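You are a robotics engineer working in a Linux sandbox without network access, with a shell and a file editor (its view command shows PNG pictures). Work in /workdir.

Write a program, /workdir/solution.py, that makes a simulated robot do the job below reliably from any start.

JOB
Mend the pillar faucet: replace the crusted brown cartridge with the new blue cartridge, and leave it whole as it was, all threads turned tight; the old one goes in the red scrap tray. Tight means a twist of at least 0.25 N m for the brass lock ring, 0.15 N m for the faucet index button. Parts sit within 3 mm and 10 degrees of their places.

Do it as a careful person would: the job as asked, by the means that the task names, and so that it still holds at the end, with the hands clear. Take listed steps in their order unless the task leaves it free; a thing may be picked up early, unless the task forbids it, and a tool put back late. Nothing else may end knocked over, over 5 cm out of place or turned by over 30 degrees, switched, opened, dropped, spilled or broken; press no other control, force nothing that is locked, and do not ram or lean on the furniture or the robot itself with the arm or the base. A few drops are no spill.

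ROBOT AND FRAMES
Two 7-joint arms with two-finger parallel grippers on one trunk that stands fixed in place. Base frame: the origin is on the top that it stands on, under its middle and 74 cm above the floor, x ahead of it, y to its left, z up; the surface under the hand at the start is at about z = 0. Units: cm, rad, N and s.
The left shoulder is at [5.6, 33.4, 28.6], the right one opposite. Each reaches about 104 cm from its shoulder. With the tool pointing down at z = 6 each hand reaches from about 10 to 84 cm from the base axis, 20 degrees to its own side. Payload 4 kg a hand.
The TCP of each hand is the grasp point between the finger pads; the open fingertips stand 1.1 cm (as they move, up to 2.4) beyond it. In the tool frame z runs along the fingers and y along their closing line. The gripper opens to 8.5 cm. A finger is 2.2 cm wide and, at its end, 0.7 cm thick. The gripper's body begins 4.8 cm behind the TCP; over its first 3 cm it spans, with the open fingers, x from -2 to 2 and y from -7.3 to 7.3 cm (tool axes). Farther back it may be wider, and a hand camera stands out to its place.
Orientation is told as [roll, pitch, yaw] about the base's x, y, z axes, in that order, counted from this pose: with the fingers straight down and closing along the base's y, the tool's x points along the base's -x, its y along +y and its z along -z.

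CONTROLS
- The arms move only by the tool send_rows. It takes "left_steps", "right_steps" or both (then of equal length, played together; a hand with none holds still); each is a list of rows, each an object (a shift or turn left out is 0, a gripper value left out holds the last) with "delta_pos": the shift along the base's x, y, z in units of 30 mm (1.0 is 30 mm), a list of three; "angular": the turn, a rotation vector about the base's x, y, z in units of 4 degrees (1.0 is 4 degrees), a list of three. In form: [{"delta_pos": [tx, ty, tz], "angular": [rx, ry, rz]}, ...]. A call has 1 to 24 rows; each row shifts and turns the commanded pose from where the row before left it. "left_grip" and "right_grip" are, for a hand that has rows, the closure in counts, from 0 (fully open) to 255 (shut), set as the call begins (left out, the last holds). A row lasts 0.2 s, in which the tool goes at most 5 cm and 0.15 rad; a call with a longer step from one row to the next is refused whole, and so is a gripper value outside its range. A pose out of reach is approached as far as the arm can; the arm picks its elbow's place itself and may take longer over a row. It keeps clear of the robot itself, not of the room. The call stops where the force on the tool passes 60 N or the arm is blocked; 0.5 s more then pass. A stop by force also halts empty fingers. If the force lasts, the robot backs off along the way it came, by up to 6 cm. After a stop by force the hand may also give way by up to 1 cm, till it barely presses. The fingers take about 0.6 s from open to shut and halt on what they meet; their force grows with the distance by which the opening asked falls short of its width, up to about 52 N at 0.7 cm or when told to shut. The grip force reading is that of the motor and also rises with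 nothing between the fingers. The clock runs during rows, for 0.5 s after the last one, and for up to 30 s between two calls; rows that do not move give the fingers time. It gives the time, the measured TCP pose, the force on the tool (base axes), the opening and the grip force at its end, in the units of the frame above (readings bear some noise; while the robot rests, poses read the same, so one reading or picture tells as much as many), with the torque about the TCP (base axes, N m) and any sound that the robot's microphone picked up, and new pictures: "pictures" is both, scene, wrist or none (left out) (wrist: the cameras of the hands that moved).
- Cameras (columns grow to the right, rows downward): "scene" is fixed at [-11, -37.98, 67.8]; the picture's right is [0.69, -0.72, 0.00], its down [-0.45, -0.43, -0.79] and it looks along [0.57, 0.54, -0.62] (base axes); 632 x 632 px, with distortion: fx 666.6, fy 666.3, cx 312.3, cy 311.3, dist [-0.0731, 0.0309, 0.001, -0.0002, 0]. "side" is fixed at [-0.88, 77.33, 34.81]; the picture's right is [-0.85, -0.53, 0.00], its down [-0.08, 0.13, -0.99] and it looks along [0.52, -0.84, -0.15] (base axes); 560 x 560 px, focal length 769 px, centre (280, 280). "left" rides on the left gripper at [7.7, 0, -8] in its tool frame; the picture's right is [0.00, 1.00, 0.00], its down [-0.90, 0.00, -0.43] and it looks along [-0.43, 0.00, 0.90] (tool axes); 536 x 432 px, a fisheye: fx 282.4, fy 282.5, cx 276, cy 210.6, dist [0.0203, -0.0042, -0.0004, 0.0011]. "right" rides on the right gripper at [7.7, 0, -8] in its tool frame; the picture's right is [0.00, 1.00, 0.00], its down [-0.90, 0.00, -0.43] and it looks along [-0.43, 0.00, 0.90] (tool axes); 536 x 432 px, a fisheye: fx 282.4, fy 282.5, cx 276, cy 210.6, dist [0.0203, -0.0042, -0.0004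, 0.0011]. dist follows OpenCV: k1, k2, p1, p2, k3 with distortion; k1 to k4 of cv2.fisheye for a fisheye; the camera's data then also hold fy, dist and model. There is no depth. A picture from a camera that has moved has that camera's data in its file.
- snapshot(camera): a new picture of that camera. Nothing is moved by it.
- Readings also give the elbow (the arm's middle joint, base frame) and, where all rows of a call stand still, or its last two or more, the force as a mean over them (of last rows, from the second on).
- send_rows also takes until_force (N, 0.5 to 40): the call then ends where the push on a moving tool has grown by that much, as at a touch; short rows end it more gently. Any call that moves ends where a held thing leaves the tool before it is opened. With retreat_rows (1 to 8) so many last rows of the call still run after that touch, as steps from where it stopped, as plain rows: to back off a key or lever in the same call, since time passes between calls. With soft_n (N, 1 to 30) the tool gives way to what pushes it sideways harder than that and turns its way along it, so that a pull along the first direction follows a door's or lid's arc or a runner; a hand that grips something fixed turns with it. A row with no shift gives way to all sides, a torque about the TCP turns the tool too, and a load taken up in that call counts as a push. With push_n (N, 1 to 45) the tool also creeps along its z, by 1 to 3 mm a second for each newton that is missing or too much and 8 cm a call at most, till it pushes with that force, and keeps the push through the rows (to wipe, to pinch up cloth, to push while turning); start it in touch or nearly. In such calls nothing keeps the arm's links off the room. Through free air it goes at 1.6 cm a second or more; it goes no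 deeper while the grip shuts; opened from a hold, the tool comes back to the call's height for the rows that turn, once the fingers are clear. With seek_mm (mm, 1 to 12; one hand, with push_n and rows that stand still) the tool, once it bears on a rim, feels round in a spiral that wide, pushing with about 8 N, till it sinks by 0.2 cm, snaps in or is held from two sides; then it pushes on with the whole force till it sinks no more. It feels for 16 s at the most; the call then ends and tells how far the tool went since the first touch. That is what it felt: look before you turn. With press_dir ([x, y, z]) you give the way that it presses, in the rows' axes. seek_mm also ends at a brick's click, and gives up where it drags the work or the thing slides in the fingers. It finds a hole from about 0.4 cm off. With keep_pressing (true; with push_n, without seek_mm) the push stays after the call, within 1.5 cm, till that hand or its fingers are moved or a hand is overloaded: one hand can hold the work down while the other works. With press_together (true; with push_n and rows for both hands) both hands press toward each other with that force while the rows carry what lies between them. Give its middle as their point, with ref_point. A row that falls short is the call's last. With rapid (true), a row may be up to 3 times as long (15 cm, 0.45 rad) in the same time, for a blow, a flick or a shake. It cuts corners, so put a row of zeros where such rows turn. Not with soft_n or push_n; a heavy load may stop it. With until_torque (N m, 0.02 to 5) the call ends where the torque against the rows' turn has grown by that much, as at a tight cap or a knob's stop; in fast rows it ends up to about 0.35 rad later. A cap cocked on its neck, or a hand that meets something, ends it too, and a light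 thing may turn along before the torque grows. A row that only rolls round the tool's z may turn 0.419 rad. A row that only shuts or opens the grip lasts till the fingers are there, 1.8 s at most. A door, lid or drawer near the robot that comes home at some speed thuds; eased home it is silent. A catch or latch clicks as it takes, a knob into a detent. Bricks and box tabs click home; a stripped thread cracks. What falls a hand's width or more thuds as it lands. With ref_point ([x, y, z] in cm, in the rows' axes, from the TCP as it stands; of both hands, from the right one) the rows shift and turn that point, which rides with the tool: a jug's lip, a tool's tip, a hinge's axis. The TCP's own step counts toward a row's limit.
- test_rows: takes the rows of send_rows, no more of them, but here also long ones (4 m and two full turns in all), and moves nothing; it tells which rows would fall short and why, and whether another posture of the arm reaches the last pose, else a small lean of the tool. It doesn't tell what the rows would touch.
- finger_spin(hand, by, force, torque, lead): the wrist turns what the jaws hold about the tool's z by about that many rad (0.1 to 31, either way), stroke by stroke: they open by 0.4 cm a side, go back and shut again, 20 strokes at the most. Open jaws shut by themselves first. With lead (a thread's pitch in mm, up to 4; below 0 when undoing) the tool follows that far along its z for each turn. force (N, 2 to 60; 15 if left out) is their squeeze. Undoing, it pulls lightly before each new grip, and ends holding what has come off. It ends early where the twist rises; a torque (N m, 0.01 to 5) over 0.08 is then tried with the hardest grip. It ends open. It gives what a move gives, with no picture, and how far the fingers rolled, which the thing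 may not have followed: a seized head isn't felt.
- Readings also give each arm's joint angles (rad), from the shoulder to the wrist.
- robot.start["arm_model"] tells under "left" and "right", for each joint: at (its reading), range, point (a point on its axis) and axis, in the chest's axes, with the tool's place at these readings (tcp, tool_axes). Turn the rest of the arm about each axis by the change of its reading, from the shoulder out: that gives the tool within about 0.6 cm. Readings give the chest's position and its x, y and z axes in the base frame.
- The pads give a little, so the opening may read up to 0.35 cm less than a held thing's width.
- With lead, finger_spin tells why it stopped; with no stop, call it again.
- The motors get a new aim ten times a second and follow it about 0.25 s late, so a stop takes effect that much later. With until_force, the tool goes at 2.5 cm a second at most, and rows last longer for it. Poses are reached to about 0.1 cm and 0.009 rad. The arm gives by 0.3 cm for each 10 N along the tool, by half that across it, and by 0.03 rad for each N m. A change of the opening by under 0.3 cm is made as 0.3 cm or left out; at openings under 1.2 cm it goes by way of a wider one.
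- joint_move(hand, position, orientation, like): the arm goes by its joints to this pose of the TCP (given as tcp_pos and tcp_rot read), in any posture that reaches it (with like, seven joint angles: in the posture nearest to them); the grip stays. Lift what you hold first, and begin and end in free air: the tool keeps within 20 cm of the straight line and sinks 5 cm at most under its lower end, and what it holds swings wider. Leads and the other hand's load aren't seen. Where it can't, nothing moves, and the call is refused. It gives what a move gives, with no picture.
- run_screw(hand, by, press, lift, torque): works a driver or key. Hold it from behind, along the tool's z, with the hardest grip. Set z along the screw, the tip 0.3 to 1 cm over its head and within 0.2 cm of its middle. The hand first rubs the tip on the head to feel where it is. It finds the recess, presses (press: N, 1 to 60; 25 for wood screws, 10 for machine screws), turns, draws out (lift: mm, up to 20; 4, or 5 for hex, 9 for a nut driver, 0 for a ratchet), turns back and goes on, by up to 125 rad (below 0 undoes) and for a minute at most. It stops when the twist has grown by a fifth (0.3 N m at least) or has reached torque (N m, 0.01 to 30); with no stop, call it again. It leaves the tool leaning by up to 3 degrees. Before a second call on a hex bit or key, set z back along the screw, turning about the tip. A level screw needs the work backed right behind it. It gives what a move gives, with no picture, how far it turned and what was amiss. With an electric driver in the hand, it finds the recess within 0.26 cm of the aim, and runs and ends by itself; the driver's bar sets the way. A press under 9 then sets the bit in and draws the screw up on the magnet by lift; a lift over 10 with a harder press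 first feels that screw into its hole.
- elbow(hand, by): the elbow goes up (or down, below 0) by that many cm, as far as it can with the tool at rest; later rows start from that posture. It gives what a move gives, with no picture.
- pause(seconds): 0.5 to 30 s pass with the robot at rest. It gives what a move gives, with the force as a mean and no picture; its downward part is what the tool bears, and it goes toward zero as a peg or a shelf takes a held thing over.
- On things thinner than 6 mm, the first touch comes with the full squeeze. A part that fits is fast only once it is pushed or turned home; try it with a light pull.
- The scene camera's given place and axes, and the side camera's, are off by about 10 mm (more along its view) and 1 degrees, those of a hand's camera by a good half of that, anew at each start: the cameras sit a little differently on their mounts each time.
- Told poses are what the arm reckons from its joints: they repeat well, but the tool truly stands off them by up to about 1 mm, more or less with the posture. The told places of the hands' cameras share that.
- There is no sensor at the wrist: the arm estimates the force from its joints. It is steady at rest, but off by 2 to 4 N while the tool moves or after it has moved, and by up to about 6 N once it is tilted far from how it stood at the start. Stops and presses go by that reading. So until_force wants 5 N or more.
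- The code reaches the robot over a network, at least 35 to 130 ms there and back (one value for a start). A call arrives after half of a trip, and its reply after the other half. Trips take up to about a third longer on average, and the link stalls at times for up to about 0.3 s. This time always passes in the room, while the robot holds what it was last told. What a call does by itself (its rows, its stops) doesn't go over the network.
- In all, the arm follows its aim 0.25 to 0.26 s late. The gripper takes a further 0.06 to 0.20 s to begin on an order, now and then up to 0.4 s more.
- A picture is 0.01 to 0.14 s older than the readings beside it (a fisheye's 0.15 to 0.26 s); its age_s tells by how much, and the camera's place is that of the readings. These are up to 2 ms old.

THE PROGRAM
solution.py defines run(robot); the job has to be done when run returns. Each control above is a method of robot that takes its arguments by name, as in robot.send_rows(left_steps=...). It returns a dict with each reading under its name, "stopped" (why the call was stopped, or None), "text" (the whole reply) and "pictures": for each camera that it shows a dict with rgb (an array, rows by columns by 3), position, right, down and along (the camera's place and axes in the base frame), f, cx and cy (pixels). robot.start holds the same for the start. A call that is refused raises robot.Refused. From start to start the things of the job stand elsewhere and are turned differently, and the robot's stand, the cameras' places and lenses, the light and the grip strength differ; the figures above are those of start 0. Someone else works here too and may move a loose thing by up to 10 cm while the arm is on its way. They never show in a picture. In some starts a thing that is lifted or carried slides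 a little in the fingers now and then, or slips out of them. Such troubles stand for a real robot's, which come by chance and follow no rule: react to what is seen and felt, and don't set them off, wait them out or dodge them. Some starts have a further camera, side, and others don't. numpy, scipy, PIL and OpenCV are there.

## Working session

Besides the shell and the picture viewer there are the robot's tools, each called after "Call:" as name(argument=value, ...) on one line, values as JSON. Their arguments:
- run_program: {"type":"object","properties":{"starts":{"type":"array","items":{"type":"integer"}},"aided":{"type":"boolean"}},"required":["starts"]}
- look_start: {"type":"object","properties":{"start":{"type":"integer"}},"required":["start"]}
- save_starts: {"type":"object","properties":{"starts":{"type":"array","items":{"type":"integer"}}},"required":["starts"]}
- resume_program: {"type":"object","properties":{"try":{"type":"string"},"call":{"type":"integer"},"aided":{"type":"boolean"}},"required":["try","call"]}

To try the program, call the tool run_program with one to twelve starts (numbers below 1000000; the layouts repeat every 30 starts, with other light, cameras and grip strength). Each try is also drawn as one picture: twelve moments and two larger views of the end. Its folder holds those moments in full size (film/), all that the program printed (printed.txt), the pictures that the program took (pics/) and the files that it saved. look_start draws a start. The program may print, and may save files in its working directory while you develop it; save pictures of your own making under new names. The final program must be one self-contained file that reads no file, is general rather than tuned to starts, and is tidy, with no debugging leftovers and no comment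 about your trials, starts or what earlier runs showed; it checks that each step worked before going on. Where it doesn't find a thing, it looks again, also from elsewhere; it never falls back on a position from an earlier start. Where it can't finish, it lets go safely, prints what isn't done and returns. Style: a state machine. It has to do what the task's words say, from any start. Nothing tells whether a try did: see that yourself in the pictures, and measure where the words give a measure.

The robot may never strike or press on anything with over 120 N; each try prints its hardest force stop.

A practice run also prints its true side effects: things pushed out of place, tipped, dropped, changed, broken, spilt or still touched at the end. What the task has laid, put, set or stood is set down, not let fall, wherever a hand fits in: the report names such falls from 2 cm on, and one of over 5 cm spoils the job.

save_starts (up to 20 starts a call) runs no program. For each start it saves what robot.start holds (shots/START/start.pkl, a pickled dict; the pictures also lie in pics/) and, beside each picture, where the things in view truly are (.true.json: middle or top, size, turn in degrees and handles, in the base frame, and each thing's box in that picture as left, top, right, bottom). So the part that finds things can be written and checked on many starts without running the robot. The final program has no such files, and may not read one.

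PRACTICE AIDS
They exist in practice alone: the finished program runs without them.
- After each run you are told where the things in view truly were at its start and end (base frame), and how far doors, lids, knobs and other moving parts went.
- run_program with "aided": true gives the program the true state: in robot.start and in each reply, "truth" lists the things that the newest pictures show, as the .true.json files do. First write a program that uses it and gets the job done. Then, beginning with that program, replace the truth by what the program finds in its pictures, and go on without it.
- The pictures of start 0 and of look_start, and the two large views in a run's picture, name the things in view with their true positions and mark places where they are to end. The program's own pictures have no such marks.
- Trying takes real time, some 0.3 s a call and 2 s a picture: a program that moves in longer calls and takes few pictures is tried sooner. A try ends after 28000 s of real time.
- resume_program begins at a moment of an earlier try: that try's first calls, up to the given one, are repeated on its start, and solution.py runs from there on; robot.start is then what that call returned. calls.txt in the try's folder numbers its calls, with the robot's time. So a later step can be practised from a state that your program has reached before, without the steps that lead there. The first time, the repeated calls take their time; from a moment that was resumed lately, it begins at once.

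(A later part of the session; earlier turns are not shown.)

```bash
cd /workdir && sed -n 520,1000p solution.py
```

```text
class View:
    """A picture of the hand camera. mount is how the camera stands off its told place: shift and turn."""

    def __init__(self, picture, mount):
        self.mount = mount
        self.told_place = np.array(picture['position'], float)
        self.told_axes = Rotation.from_matrix([picture['right'], picture['down'], picture['along']]).as_matrix()
        self.focal = np.array([picture['f'], picture['fy']])
        self.centre = np.array([picture['cx'], picture['cy']])
        self.distortion = np.array(picture['dist'], float)
        red, green, blue = np.moveaxis(cv2.GaussianBlur(picture['rgb'].astype(np.float32), (0, 0), 0.6), -1, 0)
        light = (red + green + blue) / 3
        self.channels = {'light': light, 'pale': red, 'red': red - (green + blue) / 2, 'blue': blue - red,
                         'brass': red - blue, 'olive': cv2.GaussianBlur(2 * green - red - blue, (0, 0), 0.8)}

    @property
    def place(self):
        return self.told_place + self.mount[:3] @ self.told_axes

    @property
    def axes(self):
        return Rotation.from_rotvec(self.mount[3:]).as_matrix() @ self.told_axes

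    def project(self, points):
        seen = (points - self.place) @ self.axes.T
        aside = np.linalg.norm(seen[..., :2], axis=-1, keepdims=True) + 1e-9
        angle = np.arctan2(aside, seen[..., 2:])
        bent = angle * np.polyval([*self.distortion[::-1], 1.0], angle ** 2)
        return self.centre + self.focal * seen[..., :2] * bent / aside

    def values(self, channel, places, z):
        """What the picture shows at these (x, y) places and heights."""
        x, y, z = np.broadcast_arrays(places[..., 0], places[..., 1], z)
        return sample(self.channels[channel], self.project(np.stack([x, y, z], axis=-1)))

    def tint(self, channel, places, z):
        """The strength of a colour, whatever the light."""
        return np.nan_to_num(self.values(channel, places, z) / (self.values('light', places, z) + 15))

    def search(self, outline, z, near, reach, yaws=(0.0,), cell=0.1, allowed=None):
        """The pose within reach of near at which the outline lies best on edges, and how well (0 to 1)."""
        size, cells = math.ceil(np.linalg.norm(outline.points, axis=1).max() / cell) + 1, math.ceil(reach / cell)
        places = grid(near, cells, cell)
        valid = True if allowed is None else allowed(places)
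        # Slopes are complex numbers; squared, they no longer tell which side of an edge is the strong one.
        channels, power = ((outline.channel,), 1) if outline.channel else (('light', 'red', 'blue'), 2)
        light, *plans = (cv2.GaussianBlur(self.values(channel, grid(near, cells + size, cell), z), (5, 5), 1.0)
                         for channel in ('light', *channels))
        gradients = (np.nan_to_num(np.gradient(plan) / (light + 15)) for plan in plans)
        slope = sum((along_x + 1j * along_y) ** power for along_x, along_y in gradients)
        slope /= np.abs(slope) + 0.03 ** power
        best = None, -1.0
        for yaw in yaws:
            kernel = np.zeros((2 * size + 1, 2 * size + 1), complex)
            np.add.at(kernel, tuple(np.rint(turned(outline.points, yaw) / cell + size).astype(int).T),
                      (-turned(outline.steps, yaw) @ (1, 1j)) ** power / len(outline.points))
            layers = [np.dstack([field.real, field.imag]).astype(np.float32) for field in (slope, kernel)]
            fit = valid * cv2.matchTemplate(*layers, cv2.TM_CCORR)
            if fit.max() > best[1]:
                best = Pose(places.reshape(-1, 2)[np.argmax(fit)], yaw), float(fit.max())
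        return best

    def trace(self, outline, pose, z, reach):
        """Edges within reach (pixels) of the outline: which points have one, where, and across which line."""
        points, steps = outline.at(pose, z, self.place)
        pixels = self.project(points)
        along = self.project(points + 0.01 * np.cross(UP, steps)) - pixels
        along /= np.linalg.norm(along, axis=1, keepdims=True)
        across = along[:, ::-1] * (1, -1)
        across *= np.sign(np.sum(across * (self.project(points + 0.01 * steps) - pixels), axis=1, keepdims=True))
        offsets = np.arange(-reach - 1, reach + 1.1, 0.25)
        lines = pixels[:, None] + offsets[:, None] * across[:, None]
        values = np.mean([sample(self.channels[outline.channel], lines + side * along[:, None]) for side in (-1, 0, 1)], axis=0)
        fall = np.nan_to_num(values[:, :-6] - values[:, 6:], nan=-1.0)
        rows, peak = np.arange(len(fall)), np.argmax(fall, axis=1)
        inner = np.clip(peak, 1, fall.shape[1] - 2)
        before, top, after = (fall[rows, inner + k] for k in (-1, 0, 1))
        offset = offsets[inner + 3] + 0.125 * (before - after) / np.minimum(before - 2 * top + after, -1e-6)
        edges = pixels + np.clip(offset, -reach, reach)[:, None] * across
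        found = (peak == inner) & (top > 0.09 * (sample(self.channels['light'], edges[None])[0] + 15))
        return found, edges[found], across[found]

    def misses(self, outline, pose, z, traced):
        """By how many pixels each traced edge lies beyond the outline."""
        found, edges, across = traced
        return np.sum((edges - self.project(outline.at(pose, z, self.place)[0][found])) * across, axis=1)

    def refine(self, outline, pose, z, turns=True, reaches=(4.0, 2.0)):
        """The pose that puts the outline on the edges near it, and the share of it that then lies on one."""
        state = np.array([*pose.xy, pose.yaw, 0.0])
        for reach in reaches:
            traced = self.trace(outline, Pose(state[:2], state[2]), z, reach)
            if traced[0].sum() < 8:
                return pose, 0.0

            def residuals(s):
                return np.append(self.misses(outline, Pose(s[:2], s[2]), z, traced) - s[3],
                                 [0.3 * s[3], (0.1 if turns else 1e3) * (s[2] - pose.yaw)])
            fit = least_squares(residuals, state, loss='cauchy', f_scale=0.15 * reach + 0.1)
            state = fit.x
        return Pose(state[:2], state[2]), float(np.sum(np.abs(fit.fun[:-2]) < 0.8) / len(outline.points))


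# ---------------------------------------------------------------------------- finding things

@dataclass(frozen=True)
class Mark:
    """The outline by which a thing is known."""
    outline: Outline
    height: float       # over the thing's foot
    least_fit: float
    cell: float = 0.1
    swing: float = 0.0  # turn to either side within which it shows all its looks

    def find(self, view, floor, near, reach, swing=math.pi, allowed=None, slack=0.0):
        """The thing's pose within reach and swing of the pose near, or None."""
        step = 1.5 * self.cell / np.linalg.norm(self.outline.points, axis=1).max()
        count = math.ceil(min(swing, self.swing) / step)
        z, yaws = floor + self.height, near.yaw + step * np.arange(-count, count + 1)
        pose, fit = view.search(self.outline, z, near.xy, reach, yaws, self.cell, allowed)
        if fit < self.least_fit - slack:
            return None
        return view.refine(self.outline, pose, z, turns=count > 0)[0] if self.outline.channel else pose


def lying_cartridge():
    """The flanks and shoulders of a cartridge that lies along x, with its collar at the origin."""
    flanks = [(x, radius) for start, end, radius in ((-4.0, -0.9, 1.55), (-0.6, 0.6, 1.05), (0.9, 2.4, 0.52), (2.7, 3.5, 0.28))
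              for x in np.arange(start, end + 0.01, 0.15)]
    shoulders = [(x, y) for x, ys in ((-4.35, (0.15, 0.45, 0.75, 1.05)), (-0.75, (1.2, 1.35)), (0.75, (0.65, 0.8))) for y in ys]
    points, steps = np.array(flanks + shoulders), np.array([(0.0, 1.0)] * len(flanks) + [(1.0, 0.0)] * len(shoulders))
    return Outline(points, steps, channel='') + Outline(points * (1, -1), steps)


MARKS = {
    'board': Mark(-rectangle((26.1, 13.1), 1.5, 0.7), BOARD_TOP, 0.4, cell=0.4, swing=0.6),
    'faucet': Mark(rectangle(BLOCK_HALF, 0.5, 0.3, (BLOCK_SHIFT, 0.0), wall=1.7), 1.85, 0.52, cell=0.2, swing=math.pi / 2),
    'tray': Mark(rectangle(TRAY_HALF, 1.2, 0.4, channel='red', wall=2.0), 2.4, 0.6, cell=0.3, swing=math.pi / 2),
    'button': Mark(circle(1.1), 1.4, 0.66),
    'handle': Mark(circle(1.2, 24) + -rectangle((0.52, 0.52), 0.12, 0.13), 1.8, 0.57, swing=math.pi / 4),
    'shroud': Mark(-circle(1.12), 3.0, 0.7),
    'ring': Mark(circle(2.15, channel='brass') + -circle(1.12, 24), 1.8, 0.58),
    'new': Mark(circle(1.03, channel='brass'), 5.0, 0.45),
    'old': Mark(circle(1.03, channel='olive'), 5.0, 0.5),
    'fallen button': Mark(circle(1.3, 24, channel='') + circle(0.33, 32), 1.4, 0.64),
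    'fallen shroud': Mark(circle(2.35, channel=''), 2.9, 0.6),
    'fallen ring': Mark(-circle(1.12, channel='brass'), 0.2, 0.6),
    'fallen old': Mark(lying_cartridge(), 1.8, 0.5, cell=0.15, swing=math.pi),
    'fallen new': Mark(lying_cartridge(), BODY_RADIUS, 0.55, cell=0.15, swing=math.pi),
}
# The looks that each part can have, the more telling one first.
LOOKS = {'button': ('fallen button', 'button'), 'handle': ('handle',), 'shroud': ('shroud', 'fallen shroud'),
         'ring': ('fallen ring', 'ring'), 'old': ('fallen old', 'old'), 'new': ('fallen new', 'new')}
COLOURS = {'new': ('blue', 0.45, 3.0), 'old': ('olive', 0.12, 0.3)}
BUTTON_SEAT = PARTS['button'].seat
LABEL_HEIGHT, LABEL_HALF_ANGLE, LABEL_TURN = 2.05, 0.6, math.pi / 2


def find_whole_faucet(view, near):
    """The block looks the same from both ends; the button tells on which side the pillar stands."""
    block = MARKS['faucet'].find(view, BOARD_TOP, Pose(near, math.pi / 2), 22.0)
    if block is None:
        return None
    ends = [block, Pose(block.place((2 * BLOCK_SHIFT, 0.0)), block.yaw + math.pi)]
    return next((pose for pose in ends if MARKS['button'].find(view, BUTTON_SEAT, pose, 1.5)), None)


def find_part(view, bench, look, near, reach, not_at=(), slack=0.0):
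    """A part that has this look within reach of the pose near, and not where something else is known to be."""
    name, mark, floor = look.split()[-1], MARKS[look], bench.floor(near.xy)
    level = floor + mark.height

    def allowed(places):
        free = bench.board.local(places)[..., 1] > -BOARD_HALF[1] - 6.0
        for other, pose in bench.loose.items():
            free &= (other == name) | (distance(places, pose.xy) > PARTS[other].radius + 0.5)
        for xy in not_at:
            free &= distance(places, xy) > 1.5
        for z in np.linspace(level, NECK_TOP, 5):
            pillar = view.place[:2] + (bench.faucet.xy - view.place[:2]) * (view.place[2] - level) / (view.place[2] - z)
            free &= distance(places, pillar) > 3.0
        if name in COLOURS:
            channel, least, size = COLOURS[name]
            coloured = view.tint(channel, places, min(level, floor + 2.5) if name == 'new' else level) > least
            free &= cv2.blur(coloured.astype(np.float32), (round(size / mark.cell),) * 2) > 0.05
        return free
    return mark.find(view, floor, near, reach, allowed=allowed, slack=slack)


def agreed_pose(views, bench, look, near):
    """The pose of a part with this look on which most of the views agree, or None.

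    A mark that is taken at a wrong height falls on another place in each view, which tells a part's two ends apart.
    """
    for reach in (3.5, 2.0):
        poses = [pose for pose in (find_part(view, bench, look, near, reach) for view in views) if pose]
        if not poses:
            return None
        near = Pose(np.median([pose.xy for pose in poses], axis=0), poses[0].yaw)
    apart = 0.7 if look in ('fallen old', 'fallen new') else 0.3
    period = 2 * (MARKS[look].swing or math.pi)

    def agree(a, b):
        return distance(a.xy, b.xy) < apart and abs(wrap(a.yaw - b.yaw, period)) < 0.2
    same = max(([other for other in poses if agree(pose, other)] for pose in poses), key=len)
    if len(same) <= max(len(views) / 2, 1):
        return None
    turn = np.mean([wrap(pose.yaw - same[0].yaw, period) for pose in same])
    return Pose(np.mean([pose.xy for pose in same], axis=0), same[0].yaw + turn)


def cross_bearings(views, places):
    """Where the lines of sight to the places meet. Along such a line a collar's foot may pass for its top."""
    along = np.array([heading(bearing(place - view.place[:2])) for view, place in zip(views, places)])
    lines = np.vstack([turned(along, math.pi / 2), 0.15 * along])
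    wanted = np.sum(lines * np.vstack([places, places]), axis=1)
    xy = np.linalg.lstsq(lines, wanted, rcond=None)[0]
    if np.abs(lines @ xy - wanted).max() > 0.35:
        raise Trouble('the views of the new cartridge do not agree')
    return xy


def cartridge_yaw(views, xy, floor):
    """The new cartridge's yaw, from the white lettering on its side; None if that isn't seen."""
    angles = np.arange(72) * math.pi / 36
    rim = xy + BODY_RADIUS * np.array([heading(angle) for angle in angles])
    heights = floor + LABEL_HEIGHT + np.array([-0.7, -0.55, -0.15, 0.0, 0.15, 0.55, 0.7])[:, None]
    total, weights = np.zeros(72), np.full(72, 0.02)
    for view in views:
        pale = view.values('pale', rim[None], heights)
        streak = (pale[2:5].mean(axis=0) - np.maximum(pale[:2].mean(axis=0), pale[5:].mean(axis=0))) / (pale.mean(axis=0) + 15)
        weight = np.maximum(np.cos(angles - bearing(view.place[:2] - xy)) - 0.45, 0) * np.isfinite(streak)
        total += weight * np.clip(np.nan_to_num(streak), 0, 0.2)
        weights += weight
    nearness = np.clip((LABEL_HALF_ANGLE + 0.15 - np.abs(wrap(angles[:, None] - angles))) / 0.3, 0, 1)
    lettering = nearness @ (total / weights) / nearness.sum(axis=1)
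    return angles[np.argmax(lettering)] - LABEL_TURN if lettering.max() > 0.03 else None


class Eye:
    """The hand camera, and how it sits on its mount."""

    def __init__(self, arm):
        self.arm, self.mount = arm, np.zeros(6)

    def look(self):
        self.arm.rest()
        reply = self.arm.robot.snapshot(camera=self.arm.hand)
        return View(reply['pictures'][self.arm.hand], self.mount)

    def calibrate(self, views, near):
        """Fits the mount and the faucet's pose to the block's and the button's edges in all views."""
        self.mount[:] = 0.0
        marks = [(MARKS['faucet'], BOARD_TOP), (MARKS['button'], BUTTON_SEAT)]
        state = np.array([*self.mount, *near.xy, near.yaw, 0.0, 0.0])

        def residuals(s):
            self.mount[:] = s[:6]
            misses = np.concatenate([view.misses(outline, Pose(s[6:8], s[8]), z, traced) - s[9 + index]
                                     for view, outline, z, index, traced in sights])
            return np.concatenate([np.sign(misses) * spread * np.sqrt(np.log1p((misses / spread) ** 2)),
                                   0.5 * s[:3], 500 * s[3:6], 2 * s[9:]])
        for reach, spread in ((5.0, 3.0), (3.0, 0.5), (2.0, 0.5)):
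            sights = []
            for view in views:
                for index, (mark, floor) in enumerate(marks):
                    pose = Pose(state[6:8], state[8])
                    if spread > 1:
                        pose = mark.find(view, floor, near, 2.5, swing=0.06, slack=0.2)
                    if pose is None:
                        raise Trouble('the faucet is not seen from all sides')
                    z = floor + mark.height
                    sights.append((view, mark.outline, z, index, view.trace(mark.outline, pose, z, reach)))
            state = least_squares(residuals, state, x_scale='jac').x
        share = np.sum(np.abs(residuals(state)) < 0.6) / sum(len(sight[1].points) for sight in sights)
        if share < 0.55:
            raise Trouble('the views of the faucet do not agree')
        return Pose(state[6:8], state[8])


# ---------------------------------------------------------------------------- job

HELPER_REST = (36.0, 60.0, 36.0)
HELPER_POSTURE = (-1.47, 0.93, -1.96, 1.42, 0.94, 1.97, 1.93)
HELPER_YAWS = np.arange(3, 8) * math.pi / 6
WORK_POSTURE = (0.91, 0.4, -0.22, 1.32, 0.09, 1.43, 2.01)
LOOKOUTS = [((29.0, 8.0, 32.0), 0.0), ((33.0, -6.0, 30.0), -0.6), ((31.0, 20.0, 30.0), 0.3), ((27.0, 6.0, 32.0), -2.6)]
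MEETING = np.array([37.0, 0.0, 33.0])
POINTING_LEFT = np.array([math.pi / 2, 0.0, 0.0])
TAKE_OFF_ORDER = ('button', 'handle', 'shroud', 'ring', 'old')
FIT_ORDER = ('new', 'ring', 'shroud', 'handle', 'button')
TIGHT_FITS = {'shroud': 2.0, 'old': 3.8, 'new': 3.8}    # how far they are pulled
STROKE = 2.0
TIGHTENING_TURN = 0.17
MOST_SLIDE = 1.1    # of a part in the fingers
GRIP_ANGLES = {'handle': math.pi / 4 + np.arange(4) * math.pi / 2, 'new': np.arange(4) * math.pi / 2}
MOST_TRIES = 8      # of one state with one part


class State(Enum):
    SURVEY = auto()         # find the faucet, calibrate the camera on it, find the other things
    TAKE_OFF = auto()       # unscrew or pull the part off the faucet
    PUT_AWAY = auto()       # stand the held part on the board, the old cartridge in the tray
    PICK = auto()           # take the part from where it stands
    PLACE = auto()          # lower the held part onto the faucet
    FASTEN = auto()         # screw or press it home and check that
    RECOVER = auto()        # after trouble: get the hands free
    LOCATE = auto()         # search for the part and see which way up it is
    PICK_FALLEN = auto()    # take a part that lies on its side or head
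    HAND_OVER = auto()      # pass it to the left hand
    STAND_UP = auto()       # the left hand stands it on its foot
    FINISH = auto()
    GIVE_UP = auto()


class Job:
    """The state machine. Each state's method returns the next state; trouble leads to RECOVER."""

    def __init__(self, robot):
        self.arm, self.helper = Arm(robot, 'right'), Arm(robot, 'left')
        self.eye, self.bench = Eye(self.arm), Bench()
        self.to_take_off, self.to_fit = list(TAKE_OFF_ORDER), list(FIT_ORDER)
        self.loosened = set()           # threaded parts that may sit on the faucet without being screwed on
        self.held_yaw = 0.0             # of the hand against the held part
        self.held_offset = np.zeros(3)  # of the TCP from the place under the held part
        self.begin_part()

    def begin_part(self):
        self.history, self.trouble = [], 'no step gets further'
        self.fallen = False             # the part is not on its foot
        self.bench.barred = []
        self.bench.mounted = self.to_take_off[1:] or [name for name in FIT_ORDER if name not in self.to_fit]

    def run(self):
        state = State.SURVEY
        while state:
            self.history.append(state)
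            try:
                state = getattr(self, state.name.lower())()
            except Trouble as trouble:
                state, self.trouble = State.RECOVER, trouble
                if isinstance(trouble, Barred):
                    self.bench.barred.append(Pose(*trouble.place))
            if self.history.count(state) >= MOST_TRIES:
                state = State.GIVE_UP

    @property
    def name(self):
        """The part in hand or next in turn."""
        return next(iter(self.to_take_off + self.to_fit), None)

    @property
    def part(self):
        return PARTS[self.name]

    @property
    def round_grip(self):
        """How the part is held where its turn doesn't matter."""
        return BY_COLLAR if self.name in CARTRIDGES else self.part

    def next_part(self):
        (self.to_take_off or self.to_fit).pop(0)
        self.begin_part()
        return State.TAKE_OFF if self.to_take_off else State.PICK if self.to_fit else State.FINISH

    # ------------------------------------------------------------------------ moving and looking

    def travel(self, target, yaw, lean=UPRIGHT, opening=None):
        """Goes up, over and down; near the robot or the leaflet it turns the hand over the board's middle."""
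        arm = self.arm
        level = arm.aim[2]
        if distance(arm.aim, target) > 2.0 or abs(yaw - arm.yaw) > 0.2:
            level = max(TRAVEL_HEIGHT, target[2])
            if arm.aim[2] < level - 0.1:
                arm.reach(at(arm.aim, level))
            if not self.bench.way_is_clear(Pose(arm.aim[:2], arm.yaw), Pose(target[:2], yaw)):
                arm.reach(at(self.bench.board.xy, level))
                arm.reach(arm.aim, yaw, lean)
        arm.reach(at(target, max(level, target[2])), yaw, lean, opening=opening)
        if target[2] < level - 0.1:
            arm.reach(target, step=0.5, until_force=15.0)

    def lookouts(self):
        """Views of the whole bench, each from another place."""
        for place, yaw in LOOKOUTS:
            self.arm.reach(at(self.arm.aim, max(self.arm.aim[2], TRAVEL_HEIGHT)))
            self.arm.reach(place, yaw, UPRIGHT)
            yield self.eye.look()

    def views_around(self, xy, height, options):
        """Views from over one place, at yaws that lie well apart among the options."""
        yaws = [min(options, key=lambda yaw: abs(yaw - self.arm.yaw), default=free_yaw(xy))]
        for _ in range(4):
            apart = [min(abs(wrap(yaw - taken)) for taken in yaws) for yaw in options]
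            if max(apart, default=0.0) > 0.7:
                yaws.append(options[int(np.argmax(apart))])
        for yaw in sorted(yaws, reverse=True):
            self.travel(at(xy, height), yaw)
            yield self.eye.look()

    def look_for(self, what, find, views=()):
        """The first pose that find gives, from these views and then from the lookouts."""
        for view in chain(views, self.lookouts()):
            pose = find(view)
            if pose:
                return pose
        raise Trouble(f'the {what} is not to be seen')

    def find_tray(self, view):
        return MARKS['tray'].find(view, BOARD_TOP, Pose(view.place[:2]), 30.0)

    def find_new_cartridge(self, view):
        return find_part(view, self.bench, 'new', Pose(view.place[:2]), 30.0)

    def keep_track(self, view):
        """Takes in where the things that stand in the hand's way are now."""
        bench = self.bench
        bench.tray = MARKS['tray'].find(view, BOARD_TOP, bench.tray, 12.0, swing=0.7) or bench.tray
        if 'old' not in self.to_take_off:
            bench.loose['old'] = bench.tray
        if 'new' in bench.loose:
            bench.loose['new'] = find_part(view, bench, 'new', bench.loose['new'], 12.0) or bench.loose['new']

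    def confirm(self, view, pose, reach=1.5):
        """The loose part's exact pose, which has to be near the given one. The nearer, the less of it need show."""
        look = f'fallen {self.name}' if self.fallen else self.name
        seen = find_part(view, self.bench, look, pose, reach) or find_part(view, self.bench, look, pose, 0.6, slack=0.15)
        if seen is None:
            raise Trouble(f'the {self.part.label} is no longer where it was')
        self.bench.loose[self.name] = seen
        return seen

    def over_faucet(self, turn=None, opening=None):
        """Brings the hand over the pillar and measures the faucet anew. turn: of the hand against the spout."""
        bench, mark = self.bench, MARKS['faucet']

        def yaw():
            middle = free_yaw(bench.faucet.xy)
            return middle if turn is None else middle + wrap(bench.faucet.yaw + turn - middle)
        for _ in range(4):
            last = bench.faucet
            self.travel(at(last.xy, TRAVEL_HEIGHT), yaw(), opening=opening)
            view = self.eye.look()
            bench.faucet = (mark.find(view, BOARD_TOP, last, 1.0, swing=0.06)
                            or self.look_for('faucet', lambda seen: mark.find(seen, BOARD_TOP, last, 14.0, swing=1.0), [view]))
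            if distance(bench.faucet.xy, self.arm.aim) < 1.0 and abs(bench.faucet.yaw - last.yaw) < 0.1:
                self.keep_track(view)
                return bench.faucet.xy, yaw()
        raise Trouble('the faucet does not stay in its place')

    def approach_faucet(self):
        """Brings the empty hand over the faucet, turned so that the fingers fit the part on it."""
        spout = self.bench.faucet.yaw
        turn = min(GRIP_ANGLES.get(self.name, [-0.25 - spout]), key=lambda angle: abs(wrap(spout + angle + 0.6)))
        xy, yaw = self.over_faucet(None if self.part.pitch else turn, self.part.opening)
        self.arm.move(at(xy, TRAVEL_HEIGHT), yaw)

    def close_in(self, target, yaw=None):
        """Lowers the open fingers round a part, feeling for anything in their way."""
        arm = self.arm
        arm.move(at(target, arm.aim[2]), yaw)
        over = at(target, min(target[2] + 1.2, arm.aim[2]))
        if not arm.touch_down(over[2], force=12.0, step=0.5):
            arm.settle(over)
            if not arm.touch_down(target[2], force=10.0, step=0.35) or arm.pos[2] < target[2] + 0.85:
                return
        raise Barred(f'the fingers do not get round the {self.part.label}', target, arm.yaw)

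    def set_down(self, arm, target, opening):
        """Stands the held part on what is under it, lets go and rises clear of it."""
        arm.reach(target + 1.3 * UP, step=0.5, until_force=15.0)
        if not arm.touch_down(target[2] - 1.2):
            raise Trouble(f'there is nothing under the {self.part.label}')
        arm.set_fingers(opening)
        self.bench.loose[self.name] = Pose(target[:2] - self.held_offset[:2], arm.yaw - self.held_yaw)
        arm.move(at(arm.aim, self.bench.floor(target[:2]) + self.part.height + 4.0), step=2.0)

    def park_helper(self):
        helper = self.helper
        if distance(helper.aim, HELPER_REST) < 1.0:
            return
```

```bash
cd /workdir && sed -n 1000,1440p solution.py
```

```text
            return
        helper.withdraw()
        if not helper.move(HELPER_REST, lean=UPRIGHT, step=3.0):
            raise Trouble('the left hand does not get out of the way')
        if helper.read('elbow')[1] < 55.0:
            helper.take_posture(HELPER_REST, 1.0, HELPER_POSTURE)

    # ------------------------------------------------------------------------ taking apart

    def survey(self):
        arm, bench = self.arm, self.bench
        self.park_helper()
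        arm.take_posture(*LOOKOUTS[0], WORK_POSTURE)
        views = []

        def find_faucet(view):
            views[:] = [view]
            return find_whole_faucet(view, arm.pos[:2])
        faucet = self.look_for('faucet', find_faucet)
        for turn in (2.2, 0.75, -0.75, -2.2):
            arm.reach(at(faucet.xy, TRAVEL_HEIGHT), free_yaw(faucet.xy) + turn)
            views.append(self.eye.look())
        bench.faucet = self.eye.calibrate(views, faucet)
        crosswise = Pose(faucet.xy, math.pi / 2)
        bench.board = self.look_for('board', lambda view: MARKS['board'].find(view, 0.0, crosswise, 22.0), views[:1])
        bench.tray = self.look_for('tray', self.find_tray, views)
        bench.loose['new'] = self.look_for('new cartridge', self.find_new_cartridge, views)
        return State.TAKE_OFF

    def take_off(self):
        arm, part = self.arm, self.part
        self.approach_faucet()
        height = part.seat + part.hold
        if self.name in CARTRIDGES and State.RECOVER in self.history:    # it may be part of the way out
            height += max(self.feel_top(), 0.0)
            arm.move(at(arm.aim, TRAVEL_HEIGHT))
            arm.set_fingers(part.opening)
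        self.close_in(at(self.bench.faucet.xy, height))
        if self.name in TIGHT_FITS and len(self.bench.barred) < 3:
            self.hold_down()
        arm.seize(part)
        self.held_yaw, self.held_offset = arm.yaw - self.bench.faucet.yaw, part.hold * UP
        if part.pitch:
            self.unscrew()
        else:
            self.pull_off()
        if not arm.move(at(arm.aim, TRAVEL_HEIGHT), step=1.5):
            raise Trouble(f'the {part.label} does not come up')
        self.park_helper()
        return State.PUT_AWAY

    def hold_down(self):
        """The left fingertips press on the block beside the spout, so that a pull does not lift the faucet."""
        helper = self.helper
        tips, yaw, lean = self.bench.holding_pose()
        along = tool_axes(yaw, lean)[:, 2]
        target = tips - TCP_TO_TIPS * along + 0.5 * UP
        helper.reach(helper.aim, yaw, opening=0.0)
        helper.reach(target - HOLDING_WAY * along, yaw, lean, step=3.0)
        helper.reach(target, step=0.5, until_force=15.0)
        unloaded = helper.push
        if not (helper.touch_down(target[2] - 2.0) and helper.rise(-0.8, step=0.15, rest=2) and helper.push - unloaded > 12.0):
            raise Barred('the left hand does not get to hold the block down', target, yaw)

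    def unscrew(self):
        """Turns in strokes, following the thread, until a light pull lifts the part."""
        arm, part = self.arm, self.part
        middle, done = arm.yaw, 0.0
        free_height = part.seat + part.hold + THREAD_TURNS * part.pitch + 0.05
        self.held_yaw += TIGHTENING_TURN    # it is to go on that far short of the turn that it has now
        arm.move(yaw=middle + 0.24, step=0.06, rest=2)
        while done < 2 * math.pi * (THREAD_TURNS + 2.5):
            stroke = middle + STROKE - arm.yaw
            climb = np.clip(free_height - arm.aim[2], 0.0, part.pitch * stroke / (2 * math.pi))
            start = arm.yaw
            arm.move(arm.aim + climb * UP, middle + STROKE)
            done += arm.yaw - start
            if done > 2 * math.pi * THREAD_TURNS + 0.3 or self.name in self.loosened:
                before = arm.push
                self.loosened.add(self.name)
                arm.rise(0.4, step=0.2, rest=2)
                if before - arm.push < 6.0:
                    return
                self.loosened.discard(self.name)
                arm.rise(-0.4)
            arm.set_fingers(part.width + 1.1)
            self.held_yaw += middle - STROKE - arm.yaw
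            arm.move(yaw=middle - STROKE)
            arm.seize(part)
        raise Trouble(f'the {part.label} does not come off')

    def pull_off(self):
        """Pulls the part slowly out of its fit. If the load stays, it has not come free."""
        arm = self.arm
        start, unloaded = arm.aim, arm.push
        arm.rise(TIGHT_FITS.get(self.name, 0.8), step=0.1, rest=2)
        if unloaded - arm.push > 10.0:
            arm.move(start, step=0.15, until_force=25.0)
            raise Trouble(f'the {self.part.label} is stuck')

    def put_away(self):
        arm, bench, name, part = self.arm, self.bench, self.name, self.part
        scrap, leaning = name == 'old' and not self.fallen, np.any(arm.lean)
        yaws = [arm.yaw] if leaning else ALL_YAWS
        for _ in range(4):
            xy = bench.tray_spot() if scrap else bench.free_spot(name, yaws, arm.lean)
            target = at(xy, bench.floor(xy)) + self.held_offset
            yaw = arm.yaw if leaning else bench.best_yaw(xy, target[2], yaws, part.opening, name)
            self.travel(at(target, TRAVEL_HEIGHT), yaw, arm.lean)
            view = self.eye.look()
            if scrap:
                bench.tray = self.look_for('tray', self.find_tray, [view])
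            self.keep_track(view)
            if (distance(bench.tray_spot(), xy) < 1.0 if scrap
                    else bench.spot_scores(xy, name, [yaw], arm.lean, slack=0.65) > -np.inf):
                break
        else:
            raise Trouble(f'the place for the {part.label} does not stay free')
        self.set_down(arm, target, max(part.opening, arm.width + 1.0))
        if self.fallen:
            return State.LOCATE
        view = self.eye.look()
        pose = self.confirm(view, bench.loose[name])
        if scrap:
            self.keep_track(view)
            if bench.floor(pose.xy) != TRAY_FLOOR:
                raise Trouble('the old cartridge is not in the tray')
        return self.next_part() if self.to_take_off else State.PICK

    # ------------------------------------------------------------------------ putting together

    def pick(self):
        bench, name, part = self.bench, self.name, self.part
        view = self.look_down_on(bench.loose[name].xy)
        self.keep_track(view)
        pose = self.confirm(view, bench.loose[name], 2.5)
        if np.any(lean_to_reach(pose.xy)):
            return self.fetch(pose)
        floor = bench.floor(pose.xy)
        hover = floor + part.height + 4.0
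        if name == 'new':
            pose = self.study_cartridge(pose, hover)
            if pose is None:
                return self.fetch(bench.loose[name])
        angles = [angle for angle in GRIP_ANGLES.get(name, ALL_YAWS)
                  if within_range(bench.faucet.xy, [bench.faucet.yaw + angle])]
        yaw = bench.best_yaw(pose.xy, floor + part.hold, pose.yaw + np.array(angles), part.opening, name)
        just_fetched = self.history[-2:-1] == [State.PUT_AWAY]
        if bench.clearance(pose.xy, floor + part.hold, yaw, part.opening, name) < 0.1 and not just_fetched:
            return self.fetch(pose)
        self.travel(at(pose.xy, hover), yaw, opening=part.opening)
        seen = self.confirm(self.eye.look(), pose)
        self.held_yaw, self.held_offset = yaw - pose.yaw, part.hold * UP
        self.close_in(at((pose if name == 'new' else seen).xy, floor + part.hold), seen.yaw + self.held_yaw)
        self.take(part)
        return State.PUT_AWAY if self.to_take_off else State.PLACE

    def look_down_on(self, xy):
        lean = lean_to_reach(xy)
        yaw = free_yaw(xy) if np.any(lean) else self.bench.best_yaw(xy, TRAVEL_HEIGHT, ALL_YAWS, 8.5)
        self.travel(at(xy, TRAVEL_HEIGHT), yaw, lean, self.part.opening)
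        return self.eye.look()

    def study_cartridge(self, pose, hover):
        """The new cartridge's place and turn, from the sides that there is room on; None if they don't tell."""
        options = self.bench.open_yaws(pose.xy, hover, self.part.opening, 'new')
        if len(options) < 5:
            return None
        views, places = zip(*((view, self.confirm(view, pose).xy) for view in self.views_around(pose.xy, hover, options)))
        pose = self.bench.loose['new'] = Pose(cross_bearings(views, places))
        yaw = cartridge_yaw(views, pose.xy, self.bench.floor(pose.xy))
        return None if yaw is None else Pose(pose.xy, yaw)

    def fetch(self, pose):
        """Takes a part from a far or narrow place, to stand it in a better one."""
        grip, floor = self.round_grip, self.bench.floor(pose.xy)
        yaw, lean = free_yaw(pose.xy), lean_to_reach(pose.xy)
        if not np.any(lean):
            yaw, lean = self.bench.best_lean(pose.xy, floor + grip.hold, grip.opening, self.name)
        tips = (grip.hold - TCP_TO_TIPS + FINGER_HALF_WIDTH * np.linalg.norm(lean)) * UP
        self.held_yaw, self.held_offset = yaw - pose.yaw, tips - TCP_TO_TIPS * tool_axes(yaw, lean)[:, 2]
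        self.travel(at(pose.xy + self.held_offset[:2], floor + grip.height + 4.0), yaw, lean, grip.opening)
        self.close_in(at(self.confirm(self.eye.look(), pose).xy, floor) + self.held_offset)
        self.take(grip, tolerance=2.2 if self.name == 'handle' else 0.3)
        return State.PUT_AWAY

    def take(self, grip, tolerance=0.3):
        self.arm.seize(grip, tolerance)
        del self.bench.loose[self.name]
        self.arm.rise(3.0, step=1.0)

    def place(self):
        arm, name, part = self.arm, self.name, self.part
        xy, yaw = self.over_faucet(self.held_yaw)
        over = at(xy, (NECK_TOP if name == 'new' else STUD_TOP) + part.hold + 0.8)
        if not arm.move(over, yaw, step=2.0):
            raise Trouble('the way down is blocked')
        arm.settle(over)
        rests = part.seat + part.hold + {'new': 2.3, 'shroud': 0.15}.get(name, THREAD_TURNS * part.pitch)
        slack = 0.25 if name == 'button' else 0.7
        self.loosened.add(name)
        arm.touch_down(rests - 0.6, force=10.0 if name == 'shroud' else 7.0)
        if arm.pos[2] > rests + slack:
            arm.play([STILL] * 3, push_n=12, seek_mm=4)
            arm.aim_at_measured()
        if arm.pos[2] > rests + (slack if name == 'new' else MOST_SLIDE):
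            raise Trouble(f'the {part.label} does not go on')
        if arm.pos[2] > rests + slack:      # it is on, but has slid down in the fingers
            arm.set_fingers(part.opening)
            arm.aim_at_measured()
            arm.settle(at(xy, rests))
        elif name == 'new':
            arm.touch_down(part.seat + part.hold - 0.6, force=36.0)
            arm.move(at(arm.aim, arm.pos[2]))
            if arm.pos[2] > part.seat + part.hold + 1.2:
                raise Trouble('the new cartridge does not go in')
        return State.FASTEN

    def fasten(self):
        arm, name, part = self.arm, self.name, self.part
        if part.pitch:
            self.screw_on()
        arm.set_fingers(part.opening)
        proud = self.feel_top()
        if proud > {'new': -0.4, 'shroud': -0.4, 'handle': 0.15}.get(name, math.inf):
            self.press()
            proud = self.feel_top()
        arm.move(at(arm.aim, TRAVEL_HEIGHT), step=2.0)
        if not -0.4 < proud < (0.4 if name == 'new' else 0.27):
            raise Trouble(f'the {part.label} is not seated')
        return self.next_part()

    def feel_top(self):
        """Touches the part's upper face with the fingertips and tells how far it stands over its place."""
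        arm, part = self.arm, self.part
        home = part.seat + part.face + TCP_TO_TIPS
        arm.move(at(arm.aim, max(arm.aim[2], home + 1.5)), step=2.0)
        if abs(arm.width - part.straddle) > 0.3:
            arm.set_fingers(part.straddle)
        arm.touch_down(home - 0.7, step=0.12)
        return arm.pos[2] - home

    def press(self):
        """Presses harder and harder with the fingertips, until the part snaps in or takes a firm push."""
        arm = self.arm
        arm.sounds = ''
        for _ in range(14):
            if not arm.rise(-0.3, rest=2) or 'snap' in arm.sounds or arm.push > 46.0:
                return

    def screw_on(self):
        """Runs the part down its thread with a light grip, then tightens it with a hard one."""
        arm, part = self.arm, self.part
        middle, left = free_yaw(arm.aim), 2 * math.pi * THREAD_TURNS
        self.loosened.discard(self.name)
        while left > 1.0:
            arm.set_fingers(part.width - 0.35)
            start = arm.yaw
            by = np.clip(start - (middle - STROKE), 0.0, left - 0.9)
            if not arm.move(arm.aim - part.pitch * by / (2 * math.pi) * UP, start - by) and start - arm.yaw < 0.2:
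                raise Trouble(f'the {part.label} does not turn')
            left -= start - arm.yaw
            arm.set_fingers(part.width + 1.1)
            height = part.seat + part.hold + part.pitch * left / (2 * math.pi)
            if abs(arm.aim[2] - height) > 0.15:
                arm.move(at(arm.aim, height))
            arm.move(yaw=middle + (STROKE if left > 1.0 else 1.0))
        for _ in range(8):
            if self.tighten(middle - 1.0) > 0.8 * part.twist:
                return
            arm.move(yaw=middle + 1.0)
        raise Trouble(f'the {part.label} does not get tight')

    def tighten(self, last_yaw):
        """One hard stroke. Tells the twist at its end: how far the torque falls as the fingers open."""
        arm, part = self.arm, self.part
        arm.seize(part)
        arm.rest()
        zero = arm.twist
        row = (-part.pitch * 0.07 / (2 * math.pi) * UP, -0.07 * UP)
        arm.play([row] * int((arm.yaw - last_yaw) / 0.07), until_torque=0.22)
        arm.aim_at_measured()
        arm.move(rest=2)
        for _ in range(8):
            if arm.twist - zero > part.twist + 0.04:
                break
            arm.move(yaw=arm.yaw - 0.04, rest=2)
        loaded = arm.twist
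        arm.set_fingers(part.width + 1.1)
        arm.rest()
        return loaded - arm.twist

    # ------------------------------------------------------------------------ trouble

    def recover(self):
        arm, helper, bench = self.arm, self.helper, self.bench
        failed = next(state for state in reversed(self.history) if state is not State.RECOVER)
        if failed in (State.SURVEY, State.FINISH):
            arm.withdraw()
            return failed
        if helper.holding:
            return State.STAND_UP
        if failed in (State.HAND_OVER, State.STAND_UP):
            bench.loose.setdefault(self.name, Pose((helper if failed is State.STAND_UP else arm).pos[:2]))
            helper.set_fingers(self.round_grip.opening)
            self.park_helper()
            arm.reach(MEETING, lean=UPRIGHT)
        lifted = failed not in (State.TAKE_OFF, State.FASTEN) or arm.aim[2] > TRAVEL_HEIGHT - 0.5
        carrying = arm.holding and lifted
        if not carrying:
            arm.set_fingers(max(self.part.opening, BY_BODY.opening if self.fallen else 0.0))
        self.park_helper()
        arm.move(at(arm.aim, max(arm.aim[2], TRAVEL_HEIGHT)), step=0.3 if carrying and failed is State.PLACE else 1.5)
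        arm.aim_at_measured()
        return State.PUT_AWAY if carrying else State.TAKE_OFF if failed is State.FASTEN else State.LOCATE

    def locate(self):
        """Searches round the part's last place, then all over the bench. What is found nowhere is on the faucet."""
        arm, bench, name = self.arm, self.bench, self.name
        last = bench.loose.setdefault(name, Pose(arm.pos[:2]))
        vantage = bench.vantage(last.xy)
        yaw = bench.best_yaw(vantage, TRAVEL_HEIGHT, ALL_YAWS, 8.5)
        self.travel(at(vantage, TRAVEL_HEIGHT), yaw, opening=self.part.opening)
        searches = chain([(self.eye.look(), last, 13.0)], ((view, Pose(view.place[:2]), 30.0) for view in self.lookouts()))
        examined = []
        for view, near, reach in searches:
            for guess in filter(None, (find_part(view, bench, look, near, reach, examined) for look in LOOKS[name])):
                vantage = bench.vantage(guess.xy)
                views = list(self.views_around(vantage, TRAVEL_HEIGHT, bench.open_yaws(vantage, TRAVEL_HEIGHT, 6.8)))
                for look in LOOKS[name]:
                    pose = agreed_pose(views, bench, look, guess)
                    if pose:
                        bench.loose[name], self.fallen = pose, look != name
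                        return State.PICK_FALLEN if self.fallen else State.PICK
                examined.append(guess.xy)
        del bench.loose[name]
        self.fallen = False
        if self.to_take_off or self.part.pitch:
            return State.TAKE_OFF
        self.approach_faucet()
        return State.FASTEN

    def pick_fallen(self):
        """A cartridge is taken across its body, a part that stands on its head by its rim."""
        bench, name = self.bench, self.name
        pose, grip, yaws = bench.loose[name], self.part, ALL_YAWS
        xy = pose.xy
        if name in CARTRIDGES:
            xy, grip, yaws = pose.place((BODY_MIDDLE - COLLAR_MIDDLE, 0.0)), BY_BODY, [pose.yaw, pose.yaw + math.pi]
        target = at(xy, bench.floor(xy) + grip.hold)
        yaw = bench.best_yaw(xy, target[2], yaws, grip.opening, name)
        narrow = bench.clearance(xy, target[2], yaw, grip.opening, name) < 0.0
        if name not in CARTRIDGES and (narrow or np.any(lean_to_reach(xy))):
            return self.fetch(pose)
        self.travel(at(xy, TRAVEL_HEIGHT), yaw, opening=grip.opening)
        self.confirm(self.eye.look(), pose, 0.8)
        self.held_yaw, self.held_offset = yaw - pose.yaw, grip.hold * UP
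        try:
            self.close_in(target)
        except Barred:
            if name == 'old' and bench.floor(xy) == TRAY_FLOOR:
                return self.next_part()     # it lies against the tray's wall, but in the tray
            if name in CARTRIDGES:
                self.roll_clear(xy)
            raise
        self.take(grip)
        return State.HAND_OVER

    def roll_clear(self, xy):
        """A finger that has come down on the block or the tray pushes the lying cartridge away from it."""
        arm = self.arm
        ways = [side * heading(arm.yaw + math.pi / 2) for side in (-1, 1)]
        way = max(ways, key=lambda way: min(gap for _, gap in self.bench.gaps(xy + 4.0 * way, self.name)))
        arm.move(at(arm.aim, arm.pos[2] + 0.25))
        arm.move(arm.aim + at(3.0 * way, 0.0), step=0.3, until_force=12.0)

    def hand_over(self):
        """The right hand turns the part's top to the left; the left fingers take it between the right ones."""
        arm, helper, part, grip = self.arm, self.helper, self.part, self.round_grip
        if self.name in CARTRIDGES:
            yaw, lean = within_range(MEETING, [math.pi / 2 + self.held_yaw])[0], UPRIGHT
            foot = MEETING - BODY_MIDDLE * LEFT - (BY_BODY.hold - BODY_RADIUS) * UP
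        else:
            yaw, lean = -math.pi, POINTING_LEFT
            foot = MEETING + (part.hold - part.height) * LEFT
        arm.reach(at(arm.aim, TRAVEL_HEIGHT))
        arm.reach(MEETING, yaw)
        arm.reach(MEETING, yaw, lean)
        arm.settle(MEETING)
        target = foot + grip.hold * LEFT
        helper.reach(target + 25.0 * LEFT, 1.5 * math.pi)
        helper.reach(target + 6.0 * LEFT, lean=-POINTING_LEFT, opening=grip.opening)
        helper.settle(target + 6.0 * LEFT)
        if not helper.move(target, step=0.5, rest=2, until_force=12.0):
            raise Trouble(f'the left fingers do not get round the {part.label}')
        helper.seize(grip)
        return State.STAND_UP

    def stand_up(self):
        arm, helper, bench, grip = self.arm, self.helper, self.bench, self.round_grip
        arm.set_fingers(max(grip.opening, BY_BODY.opening))
        arm.move(arm.aim - 8.0 * LEFT, step=2.0)
        arm.reach(MEETING - 45.0 * LEFT, lean=UPRIGHT)
        helper.reach(at(helper.aim, MEETING[2]), lean=UPRIGHT)
        xy = bench.free_spot(self.name, HELPER_YAWS, hand='left')
        self.held_offset = grip.hold * UP
        target = at(xy, bench.floor(xy)) + self.held_offset
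        helper.reach(helper.aim, max(HELPER_YAWS, key=lambda yaw: bench.clearance(xy, target[2], yaw, grip.opening, self.name)))
        helper.reach(at(xy, TRAVEL_HEIGHT + 4.0))
        self.set_down(helper, target, grip.opening)
        self.park_helper()
        arm.reach(MEETING, free_yaw(MEETING))
        return State.LOCATE

    # ------------------------------------------------------------------------ end

    def finish(self):
        self.travel(at(self.bench.faucet.xy, 30.0), -0.3, opening=8.5)

    def give_up(self):
        for arm in (self.helper, self.arm):
            try:
                if arm.holding:
                    arm.move(lean=UPRIGHT)
                    arm.touch_down(2.0, step=0.5)
                arm.set_fingers(min(arm.width + 1.5, 8.5))
                arm.withdraw()
            except Trouble as trouble:
                print(f'The {arm.hand} hand may not be clear: {trouble}.')
        undone = ([f'take off the {PARTS[name].label}' for name in self.to_take_off]
                  + [f'fit the {PARTS[name].label}' for name in self.to_fit])
        print(f'Stopped because {self.trouble}. Not done: {", ".join(undone) or "move the hand away"}.')


def run(robot):
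    Job(robot).run()
```

```bash
cd /workdir && cat build.sh && cat final.sh && ./build.sh && grep -c DEV solution.py; cat dev/story.py
```

```text
#!/bin/sh
cd /workdir
cat src/a_head.py src/b_arm.py src/d_room.py src/c_sight.py src/c_eye.py src/e_job.py > solution.py
python -c "import ast;ast.parse(open('solution.py').read())"
#!/bin/sh
cd /workdir
python - <<'P'
import re, ast
s=''.join(open('src/'+f).read() for f in 'a_head.py b_arm.py d_room.py c_sight.py c_eye.py e_job.py'.split())
L=[l for l in s.split('\n') if not l.endswith('# DEV')]
s='\n'.join(L)
s=re.sub(r'\n{4,}','\n\n\n',s)
s=re.sub(r'\n{3,}(    \S)',r'\n\n\1',s)
s=s.rstrip('\n')+'\n'
t=ast.parse(s); open('solution.py','w').write(s)
words=re.findall(r'[A-Za-z_]\w*',s)
defs=set()
for n in ast.walk(t):
    if isinstance(n,(ast.FunctionDef,ast.ClassDef)): defs.add(n.name)
    if isinstance(n,ast.Name) and isinstance(n.ctx,ast.Store): defs.add(n.id)
    if isinstance(n,ast.Attribute) and isinstance(n.ctx,ast.Store): defs.add(n.attr)
    if isinstance(n,ast.arg): defs.add(n.arg)
    if isinstance(n,ast.alias): defs.add(n.asname or n.name)
print('used once:',sorted(d for d in defs if words.count(d)<2))
import builtins
print('undefined:',sorted({n.id for n in ast.walk(t) if isinstance(n,ast.Name) and n.id not in defs and not hasattr(builtins,n.id)}))
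for f in ast.walk(t):
    if isinstance(f,ast.FunctionDef):
        st={n.id for n in ast.walk(f) if isinstance(n,ast.Name) and isinstance(n.ctx,ast.Store)}|{a.arg for a in f.args.args}
        ld={n.id for n in ast.walk(f) if isinstance(n,ast.Name) and isinstance(n.ctx,ast.Load)}
        if st-ld-{'_','self'}: print('unused in',f.name,st-ld-{'_','self'})
print(len(s.split('\n')),'lines, longest',max(map(len,s.split('\n'))), 'over 130:',sum(len(l)>130 for l in s.split('\n')))
P
grep -n "DEV\|LOG\|truth\|pickle\|open(" solution.py
51
import sys,re
# compact story of a run: states, troubles, truths of the part in turn
short={'faucet index button':'button','cross handle':'handle','faucet bell shroud':'shroud','brass lock ring':'ring','crusted brown cartridge':'old','new blue cartridge':'new'}
for r in sys.argv[1:]:
    out=[];t='0';name='';T={}
    for l in open(f'runs/{r}/my_log.txt'):
        g=re.match(r'\[(\d+)',l)
        if g: t=g[1]
        g=re.match(r'\s+T (.*) \[(.*)\] (\S+) tilt (\S+)',l)
        if g and g[1] in short: T[short[g[1]]]=f'[{g[2]}]t{g[4]}'.replace(', ',' ')
        if l.startswith('=='):
            st,nm=l[3:].strip().rsplit('_',1)
            if nm!=name: out.append(f'\n {t}s {nm}:'); name=nm
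            if st!='recover': out.append(st)
        elif l.startswith('!!'): out.append('<'+' '.join(l.split()[3:])[:45]+'>')
        elif l.startswith('   located'): out.append('('+re.sub(r'\s+',' ',l[11:].strip())+' T'+T.get(name,'?')+')')
        elif l.startswith('Traceback'): out.append('CRASH')
    print(r,' '.join(out),t+'s')
```

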